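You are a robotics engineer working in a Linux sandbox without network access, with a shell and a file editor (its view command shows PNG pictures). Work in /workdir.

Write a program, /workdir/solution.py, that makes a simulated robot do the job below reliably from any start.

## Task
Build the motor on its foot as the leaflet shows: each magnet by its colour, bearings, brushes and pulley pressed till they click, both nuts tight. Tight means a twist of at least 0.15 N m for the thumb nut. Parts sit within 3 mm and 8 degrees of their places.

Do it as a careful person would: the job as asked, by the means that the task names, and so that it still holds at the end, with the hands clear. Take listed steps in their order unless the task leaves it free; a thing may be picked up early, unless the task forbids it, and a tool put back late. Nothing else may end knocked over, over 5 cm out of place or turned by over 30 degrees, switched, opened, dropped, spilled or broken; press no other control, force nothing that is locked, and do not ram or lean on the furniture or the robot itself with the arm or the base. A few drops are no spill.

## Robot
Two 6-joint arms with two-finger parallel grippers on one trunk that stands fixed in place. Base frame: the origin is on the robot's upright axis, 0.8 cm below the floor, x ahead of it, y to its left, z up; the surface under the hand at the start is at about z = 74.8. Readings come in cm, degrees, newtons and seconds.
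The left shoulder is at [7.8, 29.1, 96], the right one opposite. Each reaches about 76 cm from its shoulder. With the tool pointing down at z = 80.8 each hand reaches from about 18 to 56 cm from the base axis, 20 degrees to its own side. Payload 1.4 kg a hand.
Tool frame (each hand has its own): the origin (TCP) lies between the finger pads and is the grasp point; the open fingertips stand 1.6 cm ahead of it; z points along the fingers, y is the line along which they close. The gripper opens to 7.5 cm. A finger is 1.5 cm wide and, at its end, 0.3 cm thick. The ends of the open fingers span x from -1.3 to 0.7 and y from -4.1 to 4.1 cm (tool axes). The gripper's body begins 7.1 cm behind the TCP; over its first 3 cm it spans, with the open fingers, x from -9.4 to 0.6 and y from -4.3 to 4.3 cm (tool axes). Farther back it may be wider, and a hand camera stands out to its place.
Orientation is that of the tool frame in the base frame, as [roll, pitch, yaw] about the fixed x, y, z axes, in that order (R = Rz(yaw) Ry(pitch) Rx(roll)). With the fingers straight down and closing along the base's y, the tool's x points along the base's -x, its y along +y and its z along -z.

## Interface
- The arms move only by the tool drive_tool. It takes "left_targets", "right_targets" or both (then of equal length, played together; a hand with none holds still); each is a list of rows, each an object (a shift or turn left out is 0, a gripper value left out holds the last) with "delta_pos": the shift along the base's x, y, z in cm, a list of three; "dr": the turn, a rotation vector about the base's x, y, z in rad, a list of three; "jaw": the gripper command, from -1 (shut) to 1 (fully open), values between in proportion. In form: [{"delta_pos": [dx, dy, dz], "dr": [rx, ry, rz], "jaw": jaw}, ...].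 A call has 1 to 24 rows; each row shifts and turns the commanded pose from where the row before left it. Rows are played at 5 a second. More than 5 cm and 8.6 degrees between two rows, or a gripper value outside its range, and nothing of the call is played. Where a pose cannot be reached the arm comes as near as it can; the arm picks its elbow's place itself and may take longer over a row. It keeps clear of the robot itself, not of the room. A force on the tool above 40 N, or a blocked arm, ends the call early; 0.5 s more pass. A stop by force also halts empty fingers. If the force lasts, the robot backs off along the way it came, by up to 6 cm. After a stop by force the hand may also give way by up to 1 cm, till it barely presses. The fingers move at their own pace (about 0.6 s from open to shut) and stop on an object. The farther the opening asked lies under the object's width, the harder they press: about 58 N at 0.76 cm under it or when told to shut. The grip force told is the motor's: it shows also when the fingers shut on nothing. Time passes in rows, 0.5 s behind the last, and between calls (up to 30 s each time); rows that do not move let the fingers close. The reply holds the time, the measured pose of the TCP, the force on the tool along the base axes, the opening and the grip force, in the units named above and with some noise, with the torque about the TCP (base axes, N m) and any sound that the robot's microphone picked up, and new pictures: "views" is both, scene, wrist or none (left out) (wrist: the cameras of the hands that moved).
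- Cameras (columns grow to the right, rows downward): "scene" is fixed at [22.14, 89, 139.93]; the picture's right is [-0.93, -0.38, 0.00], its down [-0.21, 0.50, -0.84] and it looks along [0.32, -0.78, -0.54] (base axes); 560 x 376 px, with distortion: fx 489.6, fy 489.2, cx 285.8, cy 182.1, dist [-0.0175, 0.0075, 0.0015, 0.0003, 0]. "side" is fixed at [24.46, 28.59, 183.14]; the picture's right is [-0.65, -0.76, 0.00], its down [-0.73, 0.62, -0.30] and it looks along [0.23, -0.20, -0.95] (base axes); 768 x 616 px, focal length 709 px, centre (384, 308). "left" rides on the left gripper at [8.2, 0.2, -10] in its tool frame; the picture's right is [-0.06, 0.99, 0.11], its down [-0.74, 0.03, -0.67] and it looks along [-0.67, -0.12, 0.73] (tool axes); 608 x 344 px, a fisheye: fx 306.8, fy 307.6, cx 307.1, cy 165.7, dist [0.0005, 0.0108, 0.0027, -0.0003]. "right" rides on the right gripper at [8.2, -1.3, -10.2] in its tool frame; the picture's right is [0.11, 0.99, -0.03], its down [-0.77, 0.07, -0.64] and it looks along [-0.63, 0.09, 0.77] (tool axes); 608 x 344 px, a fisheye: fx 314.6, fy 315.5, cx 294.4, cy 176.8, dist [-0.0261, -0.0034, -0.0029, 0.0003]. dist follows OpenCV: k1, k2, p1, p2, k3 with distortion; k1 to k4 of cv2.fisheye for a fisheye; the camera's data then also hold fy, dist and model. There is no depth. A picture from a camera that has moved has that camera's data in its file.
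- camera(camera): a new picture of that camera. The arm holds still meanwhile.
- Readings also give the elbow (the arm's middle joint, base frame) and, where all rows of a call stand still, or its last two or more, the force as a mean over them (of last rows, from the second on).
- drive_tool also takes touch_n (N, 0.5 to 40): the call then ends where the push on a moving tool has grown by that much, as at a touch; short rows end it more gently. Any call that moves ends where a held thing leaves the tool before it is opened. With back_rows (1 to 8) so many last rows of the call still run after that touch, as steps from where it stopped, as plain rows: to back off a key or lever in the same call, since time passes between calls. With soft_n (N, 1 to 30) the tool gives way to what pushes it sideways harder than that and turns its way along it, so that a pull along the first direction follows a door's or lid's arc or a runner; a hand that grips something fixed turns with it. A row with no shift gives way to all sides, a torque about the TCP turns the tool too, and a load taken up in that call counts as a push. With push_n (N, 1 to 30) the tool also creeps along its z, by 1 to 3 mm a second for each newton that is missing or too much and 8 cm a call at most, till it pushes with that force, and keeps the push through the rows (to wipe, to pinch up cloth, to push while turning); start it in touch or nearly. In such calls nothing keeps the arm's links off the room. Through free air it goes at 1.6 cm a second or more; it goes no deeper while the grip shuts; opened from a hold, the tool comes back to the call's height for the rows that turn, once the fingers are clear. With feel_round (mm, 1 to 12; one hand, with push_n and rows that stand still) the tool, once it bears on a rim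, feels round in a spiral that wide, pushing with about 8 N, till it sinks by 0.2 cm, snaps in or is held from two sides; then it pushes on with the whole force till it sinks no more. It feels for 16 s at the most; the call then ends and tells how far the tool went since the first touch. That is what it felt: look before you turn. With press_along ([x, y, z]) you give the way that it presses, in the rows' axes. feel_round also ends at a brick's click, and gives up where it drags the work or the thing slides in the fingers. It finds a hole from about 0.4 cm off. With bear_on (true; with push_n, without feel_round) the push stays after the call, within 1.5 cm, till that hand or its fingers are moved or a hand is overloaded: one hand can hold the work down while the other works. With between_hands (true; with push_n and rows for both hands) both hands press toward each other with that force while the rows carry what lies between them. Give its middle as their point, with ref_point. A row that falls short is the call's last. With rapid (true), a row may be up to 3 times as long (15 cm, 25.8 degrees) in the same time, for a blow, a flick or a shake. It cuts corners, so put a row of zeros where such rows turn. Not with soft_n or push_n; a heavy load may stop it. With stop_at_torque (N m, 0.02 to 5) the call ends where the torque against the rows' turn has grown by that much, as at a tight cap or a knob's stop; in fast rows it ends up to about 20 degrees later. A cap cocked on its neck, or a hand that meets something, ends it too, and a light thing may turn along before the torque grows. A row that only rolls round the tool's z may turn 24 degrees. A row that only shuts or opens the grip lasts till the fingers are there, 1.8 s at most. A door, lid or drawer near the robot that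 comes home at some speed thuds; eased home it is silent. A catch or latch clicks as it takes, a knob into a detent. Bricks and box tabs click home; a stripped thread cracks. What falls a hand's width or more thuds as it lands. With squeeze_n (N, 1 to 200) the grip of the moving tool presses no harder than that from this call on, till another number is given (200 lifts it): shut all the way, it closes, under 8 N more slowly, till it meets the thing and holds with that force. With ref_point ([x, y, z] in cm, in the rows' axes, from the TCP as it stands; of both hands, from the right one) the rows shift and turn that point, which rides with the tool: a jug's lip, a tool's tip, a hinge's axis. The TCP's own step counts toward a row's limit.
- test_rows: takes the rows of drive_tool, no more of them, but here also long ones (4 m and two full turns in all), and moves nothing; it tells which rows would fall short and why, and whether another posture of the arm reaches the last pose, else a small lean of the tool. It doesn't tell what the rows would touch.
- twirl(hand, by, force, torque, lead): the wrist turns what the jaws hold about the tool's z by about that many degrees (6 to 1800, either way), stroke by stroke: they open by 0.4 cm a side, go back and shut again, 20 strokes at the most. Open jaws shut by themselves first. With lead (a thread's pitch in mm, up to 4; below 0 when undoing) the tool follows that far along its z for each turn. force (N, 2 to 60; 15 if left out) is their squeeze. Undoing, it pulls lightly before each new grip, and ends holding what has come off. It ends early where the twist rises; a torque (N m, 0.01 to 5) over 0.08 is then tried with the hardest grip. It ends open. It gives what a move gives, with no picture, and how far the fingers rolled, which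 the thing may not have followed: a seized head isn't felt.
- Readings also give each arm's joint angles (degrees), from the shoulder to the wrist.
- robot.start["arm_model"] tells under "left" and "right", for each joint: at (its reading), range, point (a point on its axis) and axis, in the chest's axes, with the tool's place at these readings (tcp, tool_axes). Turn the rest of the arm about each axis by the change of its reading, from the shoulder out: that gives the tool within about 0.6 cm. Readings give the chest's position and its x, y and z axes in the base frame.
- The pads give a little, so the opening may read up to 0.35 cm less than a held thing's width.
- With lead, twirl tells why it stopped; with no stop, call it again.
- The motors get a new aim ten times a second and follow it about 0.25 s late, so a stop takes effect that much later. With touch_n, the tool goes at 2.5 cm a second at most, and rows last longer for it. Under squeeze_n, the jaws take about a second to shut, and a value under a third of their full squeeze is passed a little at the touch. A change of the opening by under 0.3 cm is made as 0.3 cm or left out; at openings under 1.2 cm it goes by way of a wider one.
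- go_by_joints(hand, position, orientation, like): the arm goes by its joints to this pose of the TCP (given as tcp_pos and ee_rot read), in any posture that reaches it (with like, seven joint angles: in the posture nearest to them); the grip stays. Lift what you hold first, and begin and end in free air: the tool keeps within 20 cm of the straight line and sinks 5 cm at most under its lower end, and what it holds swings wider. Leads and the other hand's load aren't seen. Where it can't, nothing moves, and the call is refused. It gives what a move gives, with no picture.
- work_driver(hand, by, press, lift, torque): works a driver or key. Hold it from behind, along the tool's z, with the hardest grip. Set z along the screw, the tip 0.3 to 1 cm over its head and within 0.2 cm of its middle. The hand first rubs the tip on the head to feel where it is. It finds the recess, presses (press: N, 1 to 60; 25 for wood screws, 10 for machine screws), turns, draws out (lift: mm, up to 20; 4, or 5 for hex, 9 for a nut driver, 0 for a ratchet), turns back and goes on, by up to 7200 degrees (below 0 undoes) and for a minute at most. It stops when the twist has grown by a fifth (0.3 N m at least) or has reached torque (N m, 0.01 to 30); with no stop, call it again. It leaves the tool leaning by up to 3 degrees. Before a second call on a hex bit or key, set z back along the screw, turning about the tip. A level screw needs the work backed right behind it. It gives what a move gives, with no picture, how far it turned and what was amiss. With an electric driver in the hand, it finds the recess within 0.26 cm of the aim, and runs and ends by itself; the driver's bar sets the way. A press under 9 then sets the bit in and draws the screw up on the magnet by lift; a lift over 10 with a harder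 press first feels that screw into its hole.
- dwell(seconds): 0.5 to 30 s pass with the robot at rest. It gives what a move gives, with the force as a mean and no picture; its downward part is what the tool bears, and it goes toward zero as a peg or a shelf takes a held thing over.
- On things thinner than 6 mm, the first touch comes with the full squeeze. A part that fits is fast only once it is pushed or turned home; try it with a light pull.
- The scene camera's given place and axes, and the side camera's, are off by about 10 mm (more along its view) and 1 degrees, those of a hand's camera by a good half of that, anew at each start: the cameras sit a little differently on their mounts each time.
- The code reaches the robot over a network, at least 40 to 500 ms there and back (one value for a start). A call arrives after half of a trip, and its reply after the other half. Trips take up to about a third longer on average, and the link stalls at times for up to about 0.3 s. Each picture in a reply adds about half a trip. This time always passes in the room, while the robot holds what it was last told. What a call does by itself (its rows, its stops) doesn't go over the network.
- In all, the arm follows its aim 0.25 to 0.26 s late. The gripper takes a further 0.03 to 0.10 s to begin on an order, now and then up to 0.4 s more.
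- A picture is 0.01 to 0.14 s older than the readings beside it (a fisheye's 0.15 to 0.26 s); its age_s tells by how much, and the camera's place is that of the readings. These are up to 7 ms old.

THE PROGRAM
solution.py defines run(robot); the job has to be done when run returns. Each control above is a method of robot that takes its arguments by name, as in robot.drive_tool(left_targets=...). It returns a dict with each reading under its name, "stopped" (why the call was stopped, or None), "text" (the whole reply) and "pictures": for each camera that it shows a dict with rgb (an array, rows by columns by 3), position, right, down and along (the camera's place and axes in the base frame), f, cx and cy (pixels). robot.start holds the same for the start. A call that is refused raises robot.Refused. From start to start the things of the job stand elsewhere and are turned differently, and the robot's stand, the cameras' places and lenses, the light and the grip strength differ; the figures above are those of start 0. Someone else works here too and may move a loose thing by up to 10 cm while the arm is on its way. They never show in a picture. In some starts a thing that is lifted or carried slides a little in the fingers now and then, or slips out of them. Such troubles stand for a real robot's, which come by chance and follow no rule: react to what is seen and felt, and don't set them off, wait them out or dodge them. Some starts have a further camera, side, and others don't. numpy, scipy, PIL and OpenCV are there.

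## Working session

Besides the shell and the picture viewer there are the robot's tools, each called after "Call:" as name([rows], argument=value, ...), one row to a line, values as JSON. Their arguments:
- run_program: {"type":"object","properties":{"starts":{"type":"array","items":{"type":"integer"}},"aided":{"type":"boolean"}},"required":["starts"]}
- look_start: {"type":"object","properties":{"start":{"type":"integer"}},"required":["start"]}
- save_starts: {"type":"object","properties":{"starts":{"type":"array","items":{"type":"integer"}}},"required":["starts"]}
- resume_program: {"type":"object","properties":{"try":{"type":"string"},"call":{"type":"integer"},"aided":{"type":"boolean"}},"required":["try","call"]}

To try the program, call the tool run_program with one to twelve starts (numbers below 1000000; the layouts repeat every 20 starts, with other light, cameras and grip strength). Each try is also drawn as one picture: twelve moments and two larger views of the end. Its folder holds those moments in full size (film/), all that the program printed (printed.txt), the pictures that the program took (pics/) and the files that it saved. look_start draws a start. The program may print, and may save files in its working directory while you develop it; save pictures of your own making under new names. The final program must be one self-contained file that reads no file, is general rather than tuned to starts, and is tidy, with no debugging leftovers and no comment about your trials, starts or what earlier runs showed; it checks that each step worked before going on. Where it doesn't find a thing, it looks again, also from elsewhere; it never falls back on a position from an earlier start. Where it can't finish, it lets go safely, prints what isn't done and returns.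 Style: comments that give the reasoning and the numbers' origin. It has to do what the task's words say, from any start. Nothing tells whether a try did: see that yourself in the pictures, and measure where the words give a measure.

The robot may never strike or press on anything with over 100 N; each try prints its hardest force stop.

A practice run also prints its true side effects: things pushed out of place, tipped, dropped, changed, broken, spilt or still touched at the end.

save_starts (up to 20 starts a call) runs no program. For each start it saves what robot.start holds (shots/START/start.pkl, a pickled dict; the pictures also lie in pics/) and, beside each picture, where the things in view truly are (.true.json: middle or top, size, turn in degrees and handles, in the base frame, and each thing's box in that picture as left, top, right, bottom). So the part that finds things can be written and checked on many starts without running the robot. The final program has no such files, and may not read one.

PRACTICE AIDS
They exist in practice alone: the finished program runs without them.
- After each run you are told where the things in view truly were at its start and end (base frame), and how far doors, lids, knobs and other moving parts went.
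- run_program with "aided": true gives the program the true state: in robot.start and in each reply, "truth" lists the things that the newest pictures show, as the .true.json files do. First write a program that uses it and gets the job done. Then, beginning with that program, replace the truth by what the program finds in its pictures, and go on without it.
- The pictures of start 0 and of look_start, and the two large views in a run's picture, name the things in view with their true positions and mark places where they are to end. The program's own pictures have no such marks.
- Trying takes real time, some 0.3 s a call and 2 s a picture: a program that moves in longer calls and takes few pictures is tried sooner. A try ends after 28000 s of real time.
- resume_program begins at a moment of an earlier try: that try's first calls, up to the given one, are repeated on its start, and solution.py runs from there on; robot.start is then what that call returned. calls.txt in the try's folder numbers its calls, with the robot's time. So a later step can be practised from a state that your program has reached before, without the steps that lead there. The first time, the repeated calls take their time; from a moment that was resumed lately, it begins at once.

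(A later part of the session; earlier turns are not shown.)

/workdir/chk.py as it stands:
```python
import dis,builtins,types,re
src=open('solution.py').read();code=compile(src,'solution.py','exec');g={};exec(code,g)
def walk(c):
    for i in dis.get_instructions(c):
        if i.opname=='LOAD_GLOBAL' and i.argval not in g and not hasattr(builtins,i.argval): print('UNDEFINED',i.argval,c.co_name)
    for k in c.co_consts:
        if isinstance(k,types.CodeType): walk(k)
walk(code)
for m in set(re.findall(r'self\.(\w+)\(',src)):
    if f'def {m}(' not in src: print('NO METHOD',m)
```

```bash
cd /workdir; wc -l src/*.py exp/*.py; cat mk.sh; ls runs | tail -20
```

```text
   152 src/a_geom.py
    55 src/b_view.py
   216 src/c_arm.py
   236 src/d_shapes.py
   265 src/e_table.py
   179 src/f_fit.py
   137 src/g_room.py
   249 src/h_grasp.py
   200 src/i_find.py
    66 src/i_watch.py
   460 src/j_hands.py
   207 src/k_fitter.py
    79 src/l_drag.py
   290 src/m_job.py
    30 exp/aid.py
   104 exp/ba1.py
    27 exp/ba2.py
    38 exp/ba3.py
    79 exp/base.py
     1 exp/cfg.py
    14 exp/col1.py
    10 exp/det1.py
    10 exp/det2.py
    11 exp/det3.py
    44 exp/dev.py
    46 exp/dims.py
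    11 exp/e1.py
    25 exp/e10.py
    10 exp/e11.py
     5 exp/e12.py
    10 exp/e13.py
    31 exp/e2.py
    32 exp/e3.py
    33 exp/e4.py
    53 exp/e5.py
    17 exp/e6.py
    20 exp/e7.py
     7 exp/e8.py
    22 exp/e9.py
    33 exp/fing1.py
    54 exp/fing2.py
    62 exp/fing3.py
    11 exp/full.py
    17 exp/leaf.py
    22 exp/map20.py
    29 exp/meas.py
    65 exp/mockx.py
    41 exp/off7.py
    17 exp/pert.py
    13 exp/sc.py
    47 exp/shapefit.py
   115 exp/steps.py
    18 exp/t1.py
    11 exp/t2.py
    14 exp/t3.py
    21 exp/t4.py
    22 exp/t5.py
     2 exp/tmpmask.py
  4095 total
cat src/*.py exp/dev.py "$@" > solution.py; python3 chk.py
026_start2
027_start7
028_start1
028_start12
028_start13
028_start14
028_start15
028_start19
029_start12
029_start13
029_start14
029_start19
030_start10
030_start11
030_start3
030_start4
030_start5
030_start6
030_start8
030_start9
```

```bash
cd /workdir; cat src/m_job.py; cat exp/full.py exp/cfg.py
```

```text
# ---------------------------------------------------------------- the job

SHAFT_TOP, STUD_TOP = 10.88, 9.55
TRIES = 6


def heading(arm, near):
    return near + signed_angle(-compass(near)[0], arm.tool()[:3, 0], UP)


class Job(Fitter):
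    def on(self, kind, x=0.0, y=0.0, z=0.0, turn=0.0):
        """A pose given in the axes and nominal lengths of a part of the motor."""
        return self.fitted(kind).T @ pose(about(UP, turn), np.array([x, y, z]) * self.scale)

    def fitted(self, kind):
        return next(body for body in self.motor if body.kind == kind)

    def bring(self, kind, seats, rise, liking=little_lean):
        """Fetches a part and holds it 2 cm above where its way into one of the seats begins, rise above that seat.

        The chosen seat is returned as a function, since it moves along when the motor is pushed.
        """
        foot, bodies = self.motor[0], [body for body in self.loose() if body.kind == kind]
        if not bodies:
            raise Failure(f"no {kind} is found")
        body = min(bodies, key=lambda body: (not upright(body), np.linalg.norm(body.T[:2, 3] - seats[0, :2, 3])))
        arm = self.fetch(body, seats, rise * self.scale, liking)
        seat = inverse(foot.T) @ self.best_goal(arm, seats, liking(arm, seats @ inverse(arm.hold)), rise * self.scale)
        self.go(arm, shifted(foot.T @ seat @ inverse(arm.hold), (rise * self.scale + 2) * UP))
        self.look_at_motor(arm)
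        return arm, body, lambda: foot.T @ seat

    def lead(self, arm, seat, kind, *mouth, depth=0.15, home=False):
        """Leads the held part, turned as in its seat, through a point of a part of the motor."""
        target = self.fitted(kind)
        self.enter(arm, lambda: pose(seat()[:3, :3], target.world(mouth)), target, depth, seat() if home else None)

    def find_parts(self):
        if not self.table.weight.any():
            self.take_stock(self.survey())
        self.look_again()
        if not self.motor:
            raise Failure("no foot is found")

    def place_foot(self):
        foot = self.motor[0]
        for limit, content in ((3, 1.0), (10, 2.0), (30, 4.0), (30, 6.0)):
            if awkwardness(self.arms, foot.T) < content:
                return
            t0 = time.time()
            drag = Drag(self.room, self.arms, foot, limit, self.rng)
            say("drag", "%.1f" % drag.cost, drag.way[-1][:2, 3], "%.0f" % signed_angle(np.eye(3)[0], drag.way[-1][:3, 0], UP), "w %.1f" % drag.grasp.width, [b.kind for b in drag.blockers], "%.0fs" % (time.time() - t0))
            if awkwardness(self.arms, drag.way[-1]) > awkwardness(self.arms, foot.T) - 1:
                continue
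            self.put_aside(drag.blockers, drag.balls)
            arm = drag.grasp.arm
            if self.room.arm_gaps(arm, arm_balls(arm, drag.angles, OPEN)).min() < 2:
                self.go(arm.other, HOME)
            self.pinch(drag.grasp)
            stopped = arm.follow(arm.line(*drag.way[1:] @ inverse(arm.hold)), 1.2, free=False)
            say("  dragged", stopped, arm.force, difference(arm.tool() @ arm.hold, drag.way[-1]) * [57, 57, 57, 1, 1, 1])
            self.let_go(arm, 1.5, 3)
            foot.T = resting(foot, self.table.z)
            self.find_motor()

    def fit_lower_bearing(self):
        arm, body, seat = self.bring("bearing", spun(self.on("foot", z=1.73)), 0.45)
        clicks = self.clicks()
        self.lead(arm, seat, "foot", 0, 0, 2.2, depth=0.1)
        self.let_go(arm, 0.6, 1.5)
        self.click_home(body, seat, clicks, 0.8, 1.3)

    def try_magnet(self, arm, seat):
        """Rubs the held magnet over its seat, and tells whether it snaps on; it does so within about half a millimetre."""
        clicks, point = self.clicks(), np.array([0, 2, 0]) * self.scale
        for _ in range(2):
            self.offer(arm, seat, self.motor[0], point, 0.05)
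            if self.clicks() <= clicks:
                self.look_at_motor(arm)
                say("  magnet at", apply(arm.held.T, point) - apply(seat(), point), difference(arm.held.T, seat())[:3] * 57, tr(arm.held.kind))
                arm.wiggle()
            if self.clicks() <= clicks:
                self.look_at_motor(arm, 0.1)
                say("  magnet at", apply(arm.held.T, point) - apply(seat(), point), difference(arm.held.T, seat())[:3] * 57)
                # Should it snap on as it leaves, this pull is too weak to lift the foot.
                self.slide(arm, 0.7 * UP, 0.3, free=False)
            if self.clicks() > clicks:
                return True
        return False

    def fit_magnet(self, kind, turn):
        """A magnet's ends look alike, but it only snaps on one way up. If it stays loose, it is turned end for end."""
        for last in (False, False, True):
            arm, body, seat = self.bring(kind, self.on("foot", z=1.6, turn=turn)[None], 0.1, needed_lean)
            if self.try_magnet(arm, seat):
                break
            if last:
                self.offer(arm, seat, self.motor[0])
                break
            # Let go 12 degrees short of lying, it sinks flat.
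            sides = self.placings(body, [pose(about([1, 0, 0], tilt)) for tilt in (-78, 78)])
            stops = np.vstack([sides, self.stops(body)])
            self.set_down(arm, stops, 3 * stops[:, 2, 2])
            if upright(body):
                self.set_down(self.fetch(body, sides, 0.0, any_lean), sides)
            body.tried, body.T = True, reversed_pose(body, body.T)
        self.let_go(arm, 0.8, 3)
        self.verify(arm, body, seat())

    def fit_armature(self):
        arm, body, seat = self.bring("armature", spun(self.on("foot", z=1.8)), 2.7)
        self.lead(arm, seat, "foot", 0, 0, 4.5)
        self.lead(arm, seat, "foot", 0, 0, 2.5, depth=0.05, home=True)
        self.let_go(arm, 2.2, 4.5)
        self.verify(arm, body, seat())

    def onto_shaft(self, kind, height):
        arm, body, seat = self.bring(kind, spun(self.on("armature", z=height)), SHAFT_TOP - height)
        self.lead(arm, seat, "armature", 0, 0, SHAFT_TOP, home=True)
        return arm, body, pose(seat()[:3, :3], self.on("armature", z=height)[:3, 3])

    def fit_spacer(self):
        arm, body, seat = self.onto_shaft("spacer", 5.08)
        self.let_go(arm, 1.4, 6)
        self.verify(arm, body, seat)

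    def fit_can(self):
        arm, body, seat = self.bring("can", spun(self.on("foot", z=1.6)), 10.8)
        arm.follow(arm.line(shifted(seat() @ inverse(arm.hold), 7.3 * self.scale * UP)), 1.2)
        self.look_at_motor(arm)
        self.lead(arm, seat, "armature", 0, 0, 5.08)
        self.lead(arm, seat, "foot", 0, 0, 6.0, home=True)
        self.let_go(arm, 2, 7)
        self.verify(arm, body, seat())

    def fit_shield(self):
        arm, body, seat = self.bring("shield", spun(self.on("foot", z=7.78), 2), 4.9)
        self.lead(arm, seat, "armature", 0, 0, SHAFT_TOP)
        # The shield draws the shaft upright, but for the play in its hole.
        for kind, height in (("armature", 1.8), ("spacer", 6.88)):
            self.fitted(kind).T = self.on("foot", z=height)
        self.lead(arm, seat, "foot", 0, 0, STUD_TOP, home=True)
        self.let_go(arm, 2, 5)
        self.verify(arm, body, seat())
        self.sway = 0.7

    def fit_upper_bearing(self):
        clicks = self.clicks()
        arm, body, _ = self.onto_shaft("bearing", 7.1)
        self.let_go(arm, 0.6, 1.5)
        self.click_home(body, lambda: self.on("shield", z=0.84), clicks, 0.8, 1.3)
        self.sway = 0.25

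    def fit_brush(self, y):
        arm, body, seat = self.bring("brush", spun(self.on("shield", y=y, z=-0.82), 2), 1.67, needed_lean)
        clicks = self.clicks()
        self.lead(arm, lambda: shifted(seat(), 0.15 * UP), "shield", 0, y, 0.85, home=True)
        self.bear_down(arm, apply(arm.hold, UP), 26)
        self.let_go(arm, 0.6, 4)
        self.click_home(body, seat, clicks, 2.95, 0.0)

    def stroke(self, arm, nut, x):
        """The headings between which a hand can turn about a stud without touching anything but its nut."""
        headings = np.arange(-200, 201, 5.0)
        free = np.isfinite(rating(self.room, arm, downward(self.motor[0].world([x, 0, 9.15]), headings), 3.4, nut))
        run = max((list(group) for good, group in itertools.groupby(range(len(free)), free.__getitem__) if good), key=len, default=[0])
        return headings[run[-1]], headings[run[0]]

    def swing(self, arm, point, start, end, **options):
        headings = np.linspace(heading(arm, start), end, int(abs(end - start) / 7.5) + 2)[1:]
        if arm.follow(list(arm.kin.solve(downward(point, headings))[0]), 5.0, **options):
            raise Failure("the hand was stopped as it turned")

    def turn_nut(self, arm, nut, twist, gap=-np.inf):
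        """Runs a nut down, stroke by stroke, till it resists with a twist (N m) or only a gap is left under it."""
        x = math.copysign(STUD, self.motor[0].local(nut.T[:3, 3])[0])
        first, last = self.stroke(arm, nut, x)
        if first - last < 45:
            raise Failure("there is no room to turn the nut")
        say("turn nut", x, twist, gap, arm.side, first, last)
        self.go(arm.other, HOME)
        if not arm.held:
            self.go(arm, downward(nut.world([0, 0, 2]), [first])[0], 3.4)
            self.look_at_motor(arm)
        for _ in range(30):
            left = self.fitted("shield").local(nut.T[:3, 3])[2] - 0.85
            if left < gap:
                return
            if not arm.held:
                T = downward(nut.world([0, 0, 0.5]), [first])[0]
                arm.follow(arm.line(T), 0.8)
                arm.trim(T, across=0.2, along=0.15, tilt=4, tries=2)
                arm.grip(0)
            arm.held, felt, out = None, 0.0, []
            now = start = heading(arm, first)
            while now > last and felt < twist:
                to = max(last, now - (360 if left > 0.25 else 20 if felt < 0.1 else 8))
                self.swing(arm, nut.world([0, 0, 0.5]), now, to, free=False, push=-3 * UP)
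                now, felt = to, arm.torque[2] - arm.band(arm.q)[5] * STIFFNESS[5]
                out.append("%.0f/%.0f" % (100 * felt, 17.5 * (abs((arm.command - arm.q)[5]) - arm.band(arm.q)[5])))
            tip = nut.local(apply(arm.tool(), TIP))
            arm.grip(3.4)
            self.slide(arm, 1.5 * UP)
            views = [self.look_at_motor(arm, 0.1)]
            if felt < twist:
                self.swing(arm, nut.world([0, 0, 2]), now, first)
                views.append(self.look_at_motor(arm))
            nut.T = self.on("foot", x, 0, self.motor[0].local(nut.T[:3, 3])[2] - 0.075 * (start - now) / 360)
            fit = Fit([nut], views, spread(0, (0, 0, 0.1)), self.room.without(nut))
            say(" stroke", *out, "tip", tip, "gap %.2f" % (self.fitted("shield").local(nut.T[:3, 3])[2] - 0.85), "%.2f" % fit.support, self.clicks(), tr("shield"))
            if felt >= twist:
                return
        raise Failure("the nut doesn't come tight")

    def start_nut(self, x):
        """Puts a nut on its stud and runs it down nearly to the shield. Tightened alone, it would lever the shield up."""
        nut = next((body for body in self.motor if body.kind == "nut" and x * self.motor[0].local(body.T[:3, 3])[0] > 0), None)
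        if not nut:
            strokes = {arm: self.stroke(arm, None, x) for arm in self.arms}

            def liking(arm, tools):
                first, last = strokes[arm]
                return (lean(tools) / 4) ** 2 + (200 / (first - last + 1)) ** 2 + 8 + 8 * tools[:, :3, 0] @ compass(first - 10)[0]

            arm, nut, seat = self.bring("nut", spun(self.on("foot", x, 0, 9.15)), 0.4, liking)
            self.lead(arm, seat, "foot", x, 0, STUD_TOP)
            self.motor.append(nut)
            self.turners[nut] = arm
        self.turn_nut(self.turners[nut], nut, 0.15, 0.14)

    def tighten_nuts(self):
        for twist in (0.1, 0.25, 0.25):
            for nut, arm in reversed(self.turners.items()):
                self.turn_nut(arm, nut, twist)

    def fit_fan(self):
        arm, body, seat = self.onto_shaft("fan", 7.6)
        self.let_go(arm, 0.7, 3.5)
        self.verify(arm, body, seat @ pose(about(UP, signed_angle(seat[:3, 0], body.T[:3, 0], UP))))

    def fit_pulley(self):
        clicks = self.clicks()
        arm, body, _ = self.onto_shaft("pulley", 9.85)
        self.bear_down(arm, apply(arm.hold, 0.7 * UP), 29)
        self.let_go(arm, 1, 3)
        self.click_home(body, lambda: self.on("armature", z=9.7), clicks, 1.4, 1.3)

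    def free_hands(self):
        """Lays down on the table whatever the hands still hold."""
        for arm in self.arms:
            body = arm.held
            arm.held = None
            arm.grip()
            if body in self.loose() and arm.width > arm.grasp.width - 0.6:
                arm.held = body
                self.go(arm, HOME)
                self.set_down(arm, self.stops(body))
            elif body or arm.reply[arm.side + "_grip_force"] > 5:
                arm.grip(min(arm.width + 1, OPEN))
                if body in self.loose():
                    body.T = arm.tool() @ arm.hold
                    self.forget(body)

    def attempt(self, step, *details):
        for again in range(TRIES):
            try:
                if again:
                    self.free_hands()
                    if self.motor:
                        self.find_motor()
                        self.look_again()
                step(*details)
                return True
            except (Failure, self.robot.Refused) as trouble:
                say("FAILURE", trouble, [f.name for f in traceback.extract_tb(trouble.__traceback__)][1:], tr(""))
                print(f"Trouble: {trouble}.")
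        return False

    def steps(self):
        return [("finding the parts", self.find_parts), ("placing the foot", self.place_foot),
                ("the lower bearing", self.fit_lower_bearing),
                ("the red magnet", self.fit_magnet, "red magnet", 180), ("the blue magnet", self.fit_magnet, "blue magnet", 0),
                ("the armature", self.fit_armature), ("the spacer", self.fit_spacer), ("the can", self.fit_can),
                ("the shield", self.fit_shield), ("the upper bearing", self.fit_upper_bearing),
                ("the first brush", self.fit_brush, WINDOW), ("the second brush", self.fit_brush, -WINDOW),
                ("the first nut", self.start_nut, STUD), ("the second nut", self.start_nut, -STUD),
                ("tightening the nuts", self.tighten_nuts), ("the fan", self.fit_fan), ("the pulley", self.fit_pulley)]

def main(r):
    S=int(os.getcwd().split('_start')[1].split('_')[0]);n,k0=RES.get(S,(0,-1)) if r.start['clock']>0 or 'mock' in os.getcwd() else (0,-1)
    w=resume(r,n,'%02d'%k0) if n else Job(r)
    for k,(name,*step) in enumerate(w.steps()):
        if k<=k0 or k>LAST: continue
        say('=====',k,name)
        if not w.attempt(*step): print('GAVE UP',name);break
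        checkpoint('%02d'%k,w)
    w.free_hands()
    for a in w.arms: w.go(a,HOME,OPEN)
RES={};LAST=99;TRIES=4
```

```bash
cd /workdir; cat src/j_hands.py
```

```text
# ---------------------------------------------------------------- looking, picking and placing

# Postures whose pictures overlap and cover an arm's side of the table, with the fingers 15 cm or more above it.
SURVEY = np.array([[-35, 12, 92, 76, 90, 0], [-25, 42, 58, 70, 90, -80], [-10, 42, 58, 80, 110, 70], [0, 0, 110, 70, 90, 0],
                   [10, 42, 58, 75, 70, -70], [25, 45, 55, 60, 90, 0], [30, 42, 58, 75, 70, 85], [50, 25, 80, 75, 105, 90],
                   [50, 10, 95, 75, 90, 20]], float)
HAND_HEIGHT = 25.0                     # the hands start about this far above the table


class Worker:
    def __init__(self, robot):
        self.robot = robot
        self.arms = left, right = [Arm(robot, "left"), Arm(robot, "right")]
        left.other, right.other = right, left
        self.table = Table(left.reading[2, 3] - HAND_HEIGHT)
        self.room = Room(self.table)
        self.rng = np.random.default_rng(0)
        self.motor, self.keep_free, self.last_seen = [], [], []
        self.scale, self.turners, self.sway = None, {}, 1.5

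    def picture(self, arm):
        reply = self.robot.camera(camera=arm.side)
        return View(arm, reply["pictures"][arm.side])

    def look(self, arm):
        view = self.picture(arm)
        self.table.register(view)
        arm.believe(view.T @ inverse(arm.mount))
        return view

    def survey(self):
        views = []
        self.arms[1].follow([SURVEY[0]])
        for arm in self.arms:
            own = []
            for q in SURVEY:
                arm.follow([q], 4.0, jaw=0)
                own.append(self.picture(arm))
            arm.follow([HOME], 4.0, jaw=OPEN)
            own.append(self.picture(arm))
            find_mount(arm, own[::3])
            views += own
        for view in views:
            view.T = view.predicted()
        self.table.calibrate(self.arms, views)
        return views

    def sweep(self):
        """New views of the whole table, each from a little beside a posture of the survey."""
        views = []
        for arm in self.arms:
            self.go(arm.other, HOME)
            for q in SURVEY + self.rng.uniform(-1, 1, SURVEY.shape) * [7, 0, 0, 5, 5, 20]:
                with contextlib.suppress(Failure):
                    self.go(arm, q, 0)
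                    views.append(self.look(arm))
        return views

    def look_round(self, point):
        """Views of a point from above, from up to four different sides."""
        views = []
        for arm in self.arms * 2:
            q = outlooks(self.room, arm, point, self.rng, 24, 40)
            if len(q):
                eyes = unit((arm.kin.forward(q) @ arm.mount)[:, :3, 3] - point)
                alike = sum(np.exp(6 * eyes @ unit(view.T[:3, 3] - point) - 6) for view in views)
                with contextlib.suppress(Failure):
                    self.go(arm, q[(travel(arm, q) / 60 + 2 * alike - 2 * eyes[:, 2]).argmin()], OPEN)
                    views.append(self.look(arm))
        return views

    def missing(self):
        known = [body.kind for body in self.room.bodies]
        return [kind for kind, (_, count) in KIT.items() for _ in range(count - known.count(kind))]

    def forget(self, body):
        if body in self.room.without(*self.motor):
            self.room.bodies.remove(body)
            self.last_seen.append(np.r_[body.middle()[:2], self.table.z])

    def find_anew(self, body, *riders):
        """Looks from several sides for a loose body near where it is thought to be; its riders go along."""
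        views = self.look_round(body.middle())
        found = views and Finder(self.room, views, self.room.without(body, *riders), body.middle()).collect([body.kind], self.scale)
        if not found:
            self.forget(body)
            raise Failure(f"the {body.kind} isn't found again")
        say("anew", body.kind, difference(found[0].T, body.T) * [57, 57, 57, 1, 1, 1], found[0].merit, tr(body.kind))
        for each in (*riders, body):
            each.T = found[0].T @ inverse(body.T) @ each.T

    def take_stock(self, views, near=None):
        """Looks in views for what is missing: first the foot, which tells the kit's size, then the block, which may hold parts."""
        if not views:
            return
        finder = Finder(self.room, views, self.room.bodies, near)
        if not self.motor:
            self.motor = finder.collect(["foot"], None)
            self.room.bodies += self.motor
        if self.motor:
            self.scale = self.motor[0].scale
            for wanted in ({"block"}, KIT.keys() - {"block"}):
                new = finder.collect([kind for kind in self.missing() if kind in wanted], self.scale)
                say("found", *[f"{b.kind[:5]}{b.middle()[:2].round(1)}{b.T[2,2]:.0f}/{b.merit:.2f}" for b in new])
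                self.room.bodies += new
        self.room.map_unknown()

    def look_again(self):
        """Looks for missing parts where they were last seen, then in the block, then all over the table."""
        places = self.last_seen + [body.middle() for body in self.room.bodies if body.kind == "block" and "brush" in self.missing()]
        self.last_seen = []
        for place in [*places, None]:
            if self.missing():
                say("LOOK AGAIN", self.missing(), place)
                self.take_stock(self.sweep() if place is None else self.look_round(place), place)

    def headroom(self, arm, T, width):
        """How far above pose T the hand is out from between things."""
        heights = np.array([0, 1.5, 3, 4.5, 6, 8, 10, 12])
        q, margins = arm.kin.solve([shifted(T, height * UP) for height in heights])
        count = max(np.cumprod(margins > 3).sum(), 1)
        gaps = self.room.gaps(arm_balls(arm, q[:count], width), (arm.held,)).min(1)
        return heights[np.minimum(gaps, 1.8).argmax()]

    def go(self, arm, goal, jaw=None):
        """Moves through free air to a tool pose or to joint angles; the other arm makes way if it has to."""
        width = arm.width if jaw is None else jaw
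        rise = self.headroom(arm, arm.tool(), arm.width)
        if rise:
            self.slide(arm, rise * UP, 1.5)
        T = goal if np.ndim(goal) == 2 else arm.kin.forward(goal)
        rise = self.headroom(arm, T, width)
        q = arm.kin.solve([shifted(T, rise * UP), T])[0]
        free = self.room.arm_gaps(arm, arm_balls(arm, q, width)).min() > 0
        corners = self.room.route(arm, q[0], width) if free else None
        if corners is None and goal is not HOME and np.abs(arm.other.angles() - HOME).max() > 5:
            self.go(arm.other, HOME)
            corners = self.room.route(arm, q[0], width)
        if corners is None:
            raise Failure(f"the {arm.side} arm finds no free way")
        if np.abs(q[0] - arm.q).max() > 20:
            arm.residue = np.zeros(6)
        stopped = arm.follow(corners, jaw=jaw) or rise and arm.follow(arm.line(shifted(T, 0.8 * rise * UP), T), 1.2)
        if stopped:
            raise Failure(f"the {arm.side} arm was stopped: {stopped}")

    def slide(self, arm, shift, step=1.0, **options):
        return arm.follow(arm.line(shifted(arm.tool(), shift)), step, **options)

    def locate(self, arm, body, turn, shift):
        """Finds a body on the table anew. It lies at a known height, so a misfit in height is the camera's."""
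        view = self.look(arm)
        bases = [spread((0, 0, k * turn), (k * shift, k * shift, 0.08)) for k in (1, 3)]
        fit = widening_fit([body], [view], bases, self.room.without(body), 0.4)
        body.T = shifted(body.T, -fit.twist[5] * UP)
        arm.believe(shifted(arm.tool(), -fit.twist[5] * UP))
        return fit

    def pinch(self, grasp):
        arm, body = grasp.arm, grasp.body
        T = body.T @ inverse(grasp.hold)
        rise = min(body.corners()[:, 2].max() - apply(T, TIP)[2], 2.5) + 1.8
        self.go(arm, shifted(T, rise * UP), grasp.opening)
        fit = self.locate(arm, body, 4, 0.3)
        say("pick", body.kind, arm.side, "lean %.0f open %.1f" % (lean(arm.tool()), grasp.opening), fit.twist[2:], "sup %.2f" % fit.support)
        if fit.support < 0.23 and fit.count > 15:                   # with fewer edge points it is hidden, and the fingers will tell
            self.forget(body)
            raise Failure(f"the {body.kind} isn't where it was")
        T = body.T @ inverse(grasp.hold)
        arm.follow(arm.line(shifted(T, (rise - 1.3) * UP)), 1.0)
        arm.follow(arm.line(shifted(T, 0.2 * UP)), 0.7)
        fit = self.locate(arm, body, 1, 0.1)
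        T = body.T @ inverse(grasp.hold)
        e0 = apply(T, TIP) - apply(arm.tool(), TIP)
        e1 = arm.trim(T)
        say("  refit", fit.twist[3:], "err", e0, e1)
        arm.grip(0)
        self.feel_hold(grasp)

    def scoop(self, body, block):
        """Takes a brush out of the block's round pocket and lays it on the table, or first brings it away from the wall."""
        headings, leans = (a.ravel() for a in np.meshgrid(np.arange(-180, 180, 4), np.arange(12, 49, 4)))

        def poses(depth):
            # This offset from the pocket's middle lets both edges of the tapered fingers meet its rim together.
            aside = compass(*headings) * (0.024 * leans - 0.42)[:, None]
            return downward(block.world([POCKET, 0, 2.4 - depth]) + aside + np.outer(0.6 * np.sin(np.radians(leans)), UP), headings, leans)

        self.find_anew(body)
        tools, across = poses(0.7), unit(np.cross(UP, body.T[:3, 2]))
        # Where the brush crosses the line between the fingers' deepest corners, and half its width there.
        square = tools[:, :3, 1] @ across
        offsets, halves = (body.middle() - apply(tools, CORNER)) @ across / square, 0.59 * body.scale / np.abs(square)
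        # For combing, the opened hand is tilted so that one finger reaches down by the wall and the other stays above the block.
        outs, combs = np.sign(offsets)[:, None] * tools[:, :3, 1], tools.copy()
        tilts = Rotation.from_rotvec(18 * np.cross(outs, UP), degrees=True)
        combs[:, :3, :3] = tilts.as_matrix() @ tools[:, :3, :3]
        combs = shifted(combs, apply(tools - combs, CORNER) + 0.85 * outs + 3.6 * tilts.apply(outs))
        by_wall = np.abs(offsets) > np.maximum(0.8 * body.scale - halves, 0.15)
        costs = np.array([rating(self.room, arm, tools, 2.2, block) + reach_cost(self.room, arm, poses(1.7))
                          + np.where(by_wall, rating(self.room, arm, combs, 7.2, block), 0) for arm in self.arms])
        # The fingers' wedge stands upright at a lean of about 24 degrees.
        costs += np.where(np.abs(square) > 0.6, np.abs(leans - 24) / 12 + 3 * np.abs(offsets) + 20 * halves, np.inf)
        if np.isinf(costs.min()):
            return self.rake(block)
        side, k = np.unravel_index(costs.argmin(), costs.shape)
        arm, opening = self.arms[side], min(2 * halves[k] + 0.75, 2.05 * body.scale)
        say("scoop", arm.side, headings[k], leans[k], "square %.2f offset %.2f" % (square[k], offsets[k]), block.local(body.middle()))
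        if by_wall[k]:
            return self.comb(arm, block, inverse(block.T) @ combs[k], np.sign(offsets[k]), halves[k])
        self.go(arm, poses(-2.5)[k], opening)
        for depth in (-0.3, 0.6):
            self.locate(arm, block, 1.5, 0.2)
            T = shifted(poses(depth)[k], np.clip(offsets[k], -0.1, 0.1) * tools[k, :3, 1])
            arm.follow(arm.line(T), 0.7, free=depth < 0)
            e = arm.trim(T, across=0.08, along=0.25)
        self.land(arm)
        say("  at", e, block.local(apply(arm.tool(), CORNER)))
        arm.wiggle(0.2)
        # The fingers go deeper as they close.
        for width in (opening, opening - 0.32):
            arm.play([arm.command] * 2, jaw=width)
            self.land(arm)
            say("  at", arm.width, block.local(apply(arm.tool(), CORNER)))
        self.views = [self.picture(arm)]
        snap(self, "scoop")
        arm.grip(0)
        self.locate(arm, block, 2, 0.3)
        body.T = shifted(body.T, block.world([POCKET, 0, 1.0]) - body.middle())
        self.feel_hold(Grasp(arm, body, None, 1.18 * body.scale, opening, np.sign(square[k]) * across @ body.T[:3, :3]))
        self.lift(arm)
        self.set_down(arm, self.stops(body))

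    def comb(self, arm, block, T, side, half):
        """From pose T in the block's axes, a finger goes down by the pocket's wall and sweeps in to `half` from the middle."""
        self.go(arm, shifted(block.T @ T, 3 * UP), 7.2)
        for rise in (1.0, 0.0):
            self.locate(arm, block, 1.5, 0.2)
            arm.follow(arm.line(shifted(block.T @ T, rise * UP)), 0.7)
        e = arm.trim(block.T @ T, CORNER - [0, 3.6 * side, 0], along=0.2)
        # Its pad meets the wall about 1.66 from the middle, and pushes the block on by a millimetre or two.
        wall = 7.2 - 2.1 * (1.66 * block.scale + 0.15 - 0.85)
        arm.play([arm.command] * 2, jaw=wall)
        self.land(arm, CORNER - [0, wall / 2 * side, 0])
        say("  comb", e, arm.width, block.local(apply(arm.tool(), CORNER - [0, wall / 2 * side, 0])))
        self.views = [self.picture(arm)]
        snap(self, "comb")
        for share in (1 / 3, 2 / 3, 1):
            arm.play([arm.command], jaw=wall + 2.1 * share * (1.66 * block.scale - 0.3 - half))
        self.views = [self.picture(arm)]
        snap(self, "comb")
        arm.grip()
        self.slide(arm, 2.5 * UP)
        self.locate(arm, block, 2, 0.3)

    def rake(self, body):
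        """Draws a thing nearer with the shut fingertips over its far edge: rolled on its side, a hand reaches 6 cm farther than it pinches."""
        arm = min(self.arms, key=lambda arm: np.linalg.norm(body.middle() - arm.kin.base))
        out = unit((body.middle() - arm.kin.base) * [1, 1, 0])
        # The block has to stay within 5 cm of its place.
        pull = -out * (3.0 * (not body.tried) if body.kind == "block" else 7.5)
        section = np.array([far * out + high * UP for far in np.arange(0, 8, 0.1) for high in np.arange(0, 6, 0.1)])
        edge = max(section[body.distance(body.middle() + section) < 0.05], key=lambda point: point @ (out + 1.5 * UP), default=0 * UP)
        stretched = downward(0, np.full(15, signed_angle(np.eye(3)[0], out, UP)), np.arange(27, 70, 3))
        tools = np.vstack([spun(T) for T in stretched])
        tools = shifted(tools, edge + 0.6 * out - apply(tools, CORNER))[tools[:, 2, 0] < 0]
        costs = sum(rating(self.room, arm, shifted(tools, body.middle() + share * pull), 0.0, body) for share in (0, 0.5, 1)) + 10 * tools[:, 2, 2]
        if np.isinf(costs.min()) or not pull.any():
            self.forget(body)
            raise Failure(f"the {body.kind} is out of reach")
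        T, riders = tools[costs.argmin()], [other for other in self.room.without(body) if self.bearer(other) is body]
        self.go(arm, shifted(T, body.middle() + 2 * UP), 0)
        fit = self.locate(arm, body, 4, 0.3)
        arm.follow(arm.line(shifted(T, body.middle() + 0.3 * UP)), 0.7)
        arm.trim(shifted(T, body.middle() + 0.3 * UP), along=0.3)
        self.land(arm)
        say("rake", body.kind, arm.side, T[2, 2], arm.q, "sup %.2f" % fit.support, apply(arm.tool(), CORNER) - body.middle(), tr(body.kind))
        arm.play([arm.q] * 3, push=-2 * UP)
        self.slide(arm, pull, 0.4, free=False)
        say("  raked", apply(arm.tool(), CORNER) - body.middle())
        arm.grip()
        self.slide(arm, 3 * UP)
        body.tried |= body.kind == "block"
        for each in (body, *riders):
            each.T = shifted(each.T, pull)
        self.find_anew(body, *riders)

    def feel_hold(self, grasp):
        """Checks what the shut fingers hold."""
        arm, body = grasp.arm, grasp.body
        skew, tips = signed_angle(body.T[:3, :3] @ grasp.way, arm.tool()[:3, 1], UP), apply(arm.tool(), TIP)
        body.T = pose(about(UP, skew), tips) @ shifted(body.T, -tips)
        fit = self.locate(arm, body, 3 + 0.2 * abs(skew), 0.15 + 0.005 * abs(skew))
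        say("  width", arm.width, "%.2f" % grasp.width, "skew %.0f moved" % skew, fit.twist[2:], "sup %.2f" % fit.support)
        if abs(arm.width + 0.15 - grasp.width) > 0.45:
            arm.grip(min(arm.width + 0.6, OPEN))
            self.slide(arm, 3 * UP)
            self.forget(body)
            raise Failure(f"the fingers missed the {body.kind}")
        arm.held, arm.hold, arm.grasp = body, inverse(arm.tool()) @ body.T, grasp._replace(width=arm.width + 0.15)

    def lift(self, arm):
        weight = WEIGHTS.get(arm.held.kind, 0.1) * self.scale ** 3
        arm.expect_weight(0.4 * weight)
        self.slide(arm, 3 * UP, push=weight * UP)

    def let_go(self, arm, spare, rise):
        arm.held.T, arm.held = arm.tool() @ arm.hold, None
        arm.grip(min(arm.grasp.width + spare, OPEN))
        self.slide(arm, rise * UP)

    def best_goal(self, arm, goals, extra=0.0, rise=0.0):
        """Of several poses, the one in which the part is best set down as it now sits in the fingers."""
        tools = goals @ inverse(arm.hold)
        for lift in (0.1, 0.4, 1.0):
            costs = rating(self.room, arm, shifted(tools, lift * UP), arm.grasp.opening, arm.held, rise) + extra
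            if np.isfinite(costs.min(initial=np.inf)):
                return goals[costs.argmin()]
        raise Failure(f"the {arm.held.kind} can't be set down as it is held")

    def set_down(self, arm, goals, extra=0.0):
        body, goal = arm.held, self.best_goal(arm, goals, extra)
        self.go(arm, shifted(goal @ inverse(arm.hold), 2 * UP))
        self.measure_hold(arm, [self.look(arm)])
        T = goal @ inverse(arm.hold)
        arm.follow(arm.line(shifted(T, 0.5 * UP)), 0.8)
        self.land(arm)
        say("  down", difference(arm.tool(), T) * [57, 57, 57, 1, 1, 1])
        self.let_go(arm, arm.grasp.opening - arm.grasp.width, max(3.5, body.corners()[:, 2].max() - apply(T, TIP)[2]))
        body.T = resting(body, self.table.z)
        fit = self.locate(arm, body, 4, 0.4)
        say("  rests", fit.twist[2:], "sup %.2f" % fit.support, tr(body.kind))
        if fit.support < 0.23:
            self.forget(body)
            raise Failure(f"the {body.kind} didn't stay where it was set down")

    def lower(self, arm, depth, point=TIP):
        """Lowers the hand by the shoulder alone, so that no other joint breaks loose."""
        turn = depth / -arm.sinking(point)[2]
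        return arm.play([arm.q + [0, arm.band(arm.q)[1] + turn * share, 0, 0, 0, 0] for share in np.linspace(0, 1, 7)])

    def land(self, arm, point=TIP):
        """Lowers the hand, half a centimetre at a time, till something bears it."""
        for _ in range(5):
            before, turn = apply(arm.tool(), point)[2], 0.5 / -arm.sinking(point)[2]
            start = max(arm.command[1], arm.q[1] + arm.band(arm.q)[1])
            arm.play([np.r_[arm.q[0], start + turn * share, arm.q[2:]] for share in (0.3, 0.7, 1)])
            if before - apply(arm.tool(), point)[2] < 0.2:
                break

    def measure_hold(self, arm, views):
        """Finds how the part sits in the fingers: it can turn about their closing line and slide between the pads."""
        body = arm.held
        body.T = arm.tool() @ arm.hold
        basis = np.kron(np.eye(2), arm.tool()[:3, :3]) @ spread((0.7, 2.5, 0.7), (0.15, 0.05, 0.15))
        fit = widening_fit([body], views, (basis, 3 * basis), self.room.without(body), 0.38, pivot=apply(arm.tool(), TIP))
        before, arm.hold = arm.hold, inverse(arm.tool()) @ body.T
        say("  weight %.1f" % arm.push[2], "hold change", difference(arm.hold, before) * [57, 57, 57, 1, 1, 1], "sup %.2f" % fit.support, fit.count, np.sqrt(np.diag(fit.doubt)) * [57, 57, 57, 10, 10, 10])
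        return fit

    def free_spots(self, body, count=6):
        """Places on the table that an arm reaches easily, with the most room round them; some lie between the arms."""
        spots = np.array([[x, y, self.table.z] for x in range(30, 54, 2) for y in range(-36, 37, 2)], float)
        room = np.min([other.distance(spots + 0.5 * UP) - 0.4 * np.ptp(other.corners()[:, 2]) for other in self.room.without(body)], 0)
        reach = np.array([np.linalg.norm((spots - arm.kin.base)[:, :2], axis=1) for arm in self.arms])
        costs = 10 / np.maximum(room - 0.6 * body.shape.radius, 0.01) + np.clip(reach.max(0) - 52, 0, 10) / 6
        costs += np.maximum(np.abs(reach.min(0) - 40) - 5, 0)
        for balls in self.keep_free:
            low = balls[balls[:, 2] - balls[:, 3] < body.corners()[:, 2].max() + 2]
            if len(low):
                costs[(cdist(spots[:, :2], low[:, :2]) - low[:, 3]).min(1) < body.shape.radius + 1.5] = np.inf
        found = []
        while len(found) < count and costs.min() < 12:
            found.append(spots[costs.argmin()])
            costs[np.linalg.norm(spots - found[-1], axis=1) < 7] = np.inf
        return found

    def stops(self, body):
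        """Poses in which the body can be laid down for a change of grasp."""
        faces = [resting(body, self.table.z)]
        if body.kind not in ("brush", "armature") and not upright(body):
            # Set on its end a little askew, a squat part rights itself; that spares the hand some of the quarter turn.
            faces += [pose(about([1, 0, 0], tilt)) for tilt in (-5, 5, 175, 185)[:4 if either_end(body) else 2]]
        return self.placings(body, faces)

    def placings(self, body, faces):
        centred = [shifted(T, -body.at(T).middle() * [1, 1, 0]) for T in faces]
        centred = [grounded(body.at(T), 0.0) for T in centred]
        return np.reshape([spun(pose(None, spot), 12) @ T for spot in self.free_spots(body) for T in centred], (-1, 4, 4))

    def fetch(self, body, goals, rise, liking):
        """Takes a body so that it can be set into one of the goal poses, changing the grasp on the table if need be."""
        for _ in range(7):
            if either_end(body) and body.T[2, 2] < -0.7:
                body.T = reversed_pose(body, body.T)
            ends = np.vstack([goals, reversed_pose(body, goals)]) if either_end(body) and not upright(body) else goals
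            t0 = time.time()
            try:
                plan = Transfer(self.room, self.arms, body, ends, self.stops(body), liking, rise, self.rng)
            except Failure:
                self.get_at(body)
                continue
            say("fetch", body.kind, "hops", len(plan.best_way()) // 2, "cost %.1f" % plan.onward[0], "%.1fs" % (time.time() - t0))
            arm = plan.grasp.arm
            self.pinch(plan.grasp)
            self.lift(arm)
            if not plan.direct:
                self.set_down(arm, plan.ends, plan.end_costs)
                continue
            if either_end(body) and plan.goal[2, 2] < -0.7:
                arm.hold, body.T = reversed_pose(body, arm.hold), reversed_pose(body, body.T)
            return arm
        raise Failure(f"the {body.kind} can't be brought into a good grasp")

    def bearer(self, body):
        """The block, if a body is in it."""
        blocks = (block for block in self.room.without(body) if block.kind == "block")
        return next((block for block in blocks if (np.abs(block.local(body.middle())[:2]) < block.shape.box[1, :2]).all()), None)

    def get_at(self, body):
        """Helps where no plain grasp is found."""
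        block, poses = self.bearer(body), trial_grasps(body, body.corners()[:, 2].min(), self.rng, 3000)[0]
        if block and np.linalg.norm(block.local(body.middle()) - [POCKET, 0, 1]) < 1.5:
            self.scoop(body, block)
        elif any(np.isfinite(reach_cost(self.room, arm, poses)).sum() > 3 for arm in self.arms):
            self.make_room(body)
        else:
            self.rake(block or body)

    def loose(self):
        return [body for body in self.room.without(*self.motor) if body.kind in PINCHES]

    def put_aside(self, bodies, balls):
        """Moves loose parts to where they don't touch the balls."""
        self.keep_free.append(balls)
        try:
            for body in sorted(bodies, key=lambda body: body.T[0, 3]):
                goals = self.stops(body)
                if is_round(body):
                    goals = goals[goals[:, 2, 2] > 0.7]            # on its side it would roll off
                self.set_down(self.fetch(body, goals, 0.0, any_lean), goals)
        finally:
            self.keep_free.pop()

    def make_room(self, body):
        """Clears away the fewest parts that keep an arm from a body."""
        movable, options = [other for other in self.loose() if other is not body], []
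        for arm in self.arms:
            poses, rows = trial_grasps(body, body.corners()[:, 2].min(), self.rng, 3000)
            chosen = self.rng.permutation(np.flatnonzero(np.isfinite(reach_cost(self.room, arm, poses))))[:60]
            for T, width in zip(poses[chosen], rows[chosen, 0]):
                balls = swollen(arm, arm_balls(arm, arm.kin.solve(T)[0], min(width + 1, OPEN)))
                if self.room.gaps(balls, (body, *movable)).min() > 0:
                    options.append(([other for other in movable if (other.distance(balls[:, :3]) - balls[:, 3]).min() < 0.3], balls))
        if not options or len(self.keep_free) > 2:
            raise Failure(f"no hand can get at the {body.kind}")
        say("make room", body.kind, [b.kind for b in min(options, key=lambda option: len(option[0]))[0]])
        self.put_aside(*min(options, key=lambda option: len(option[0])))
```

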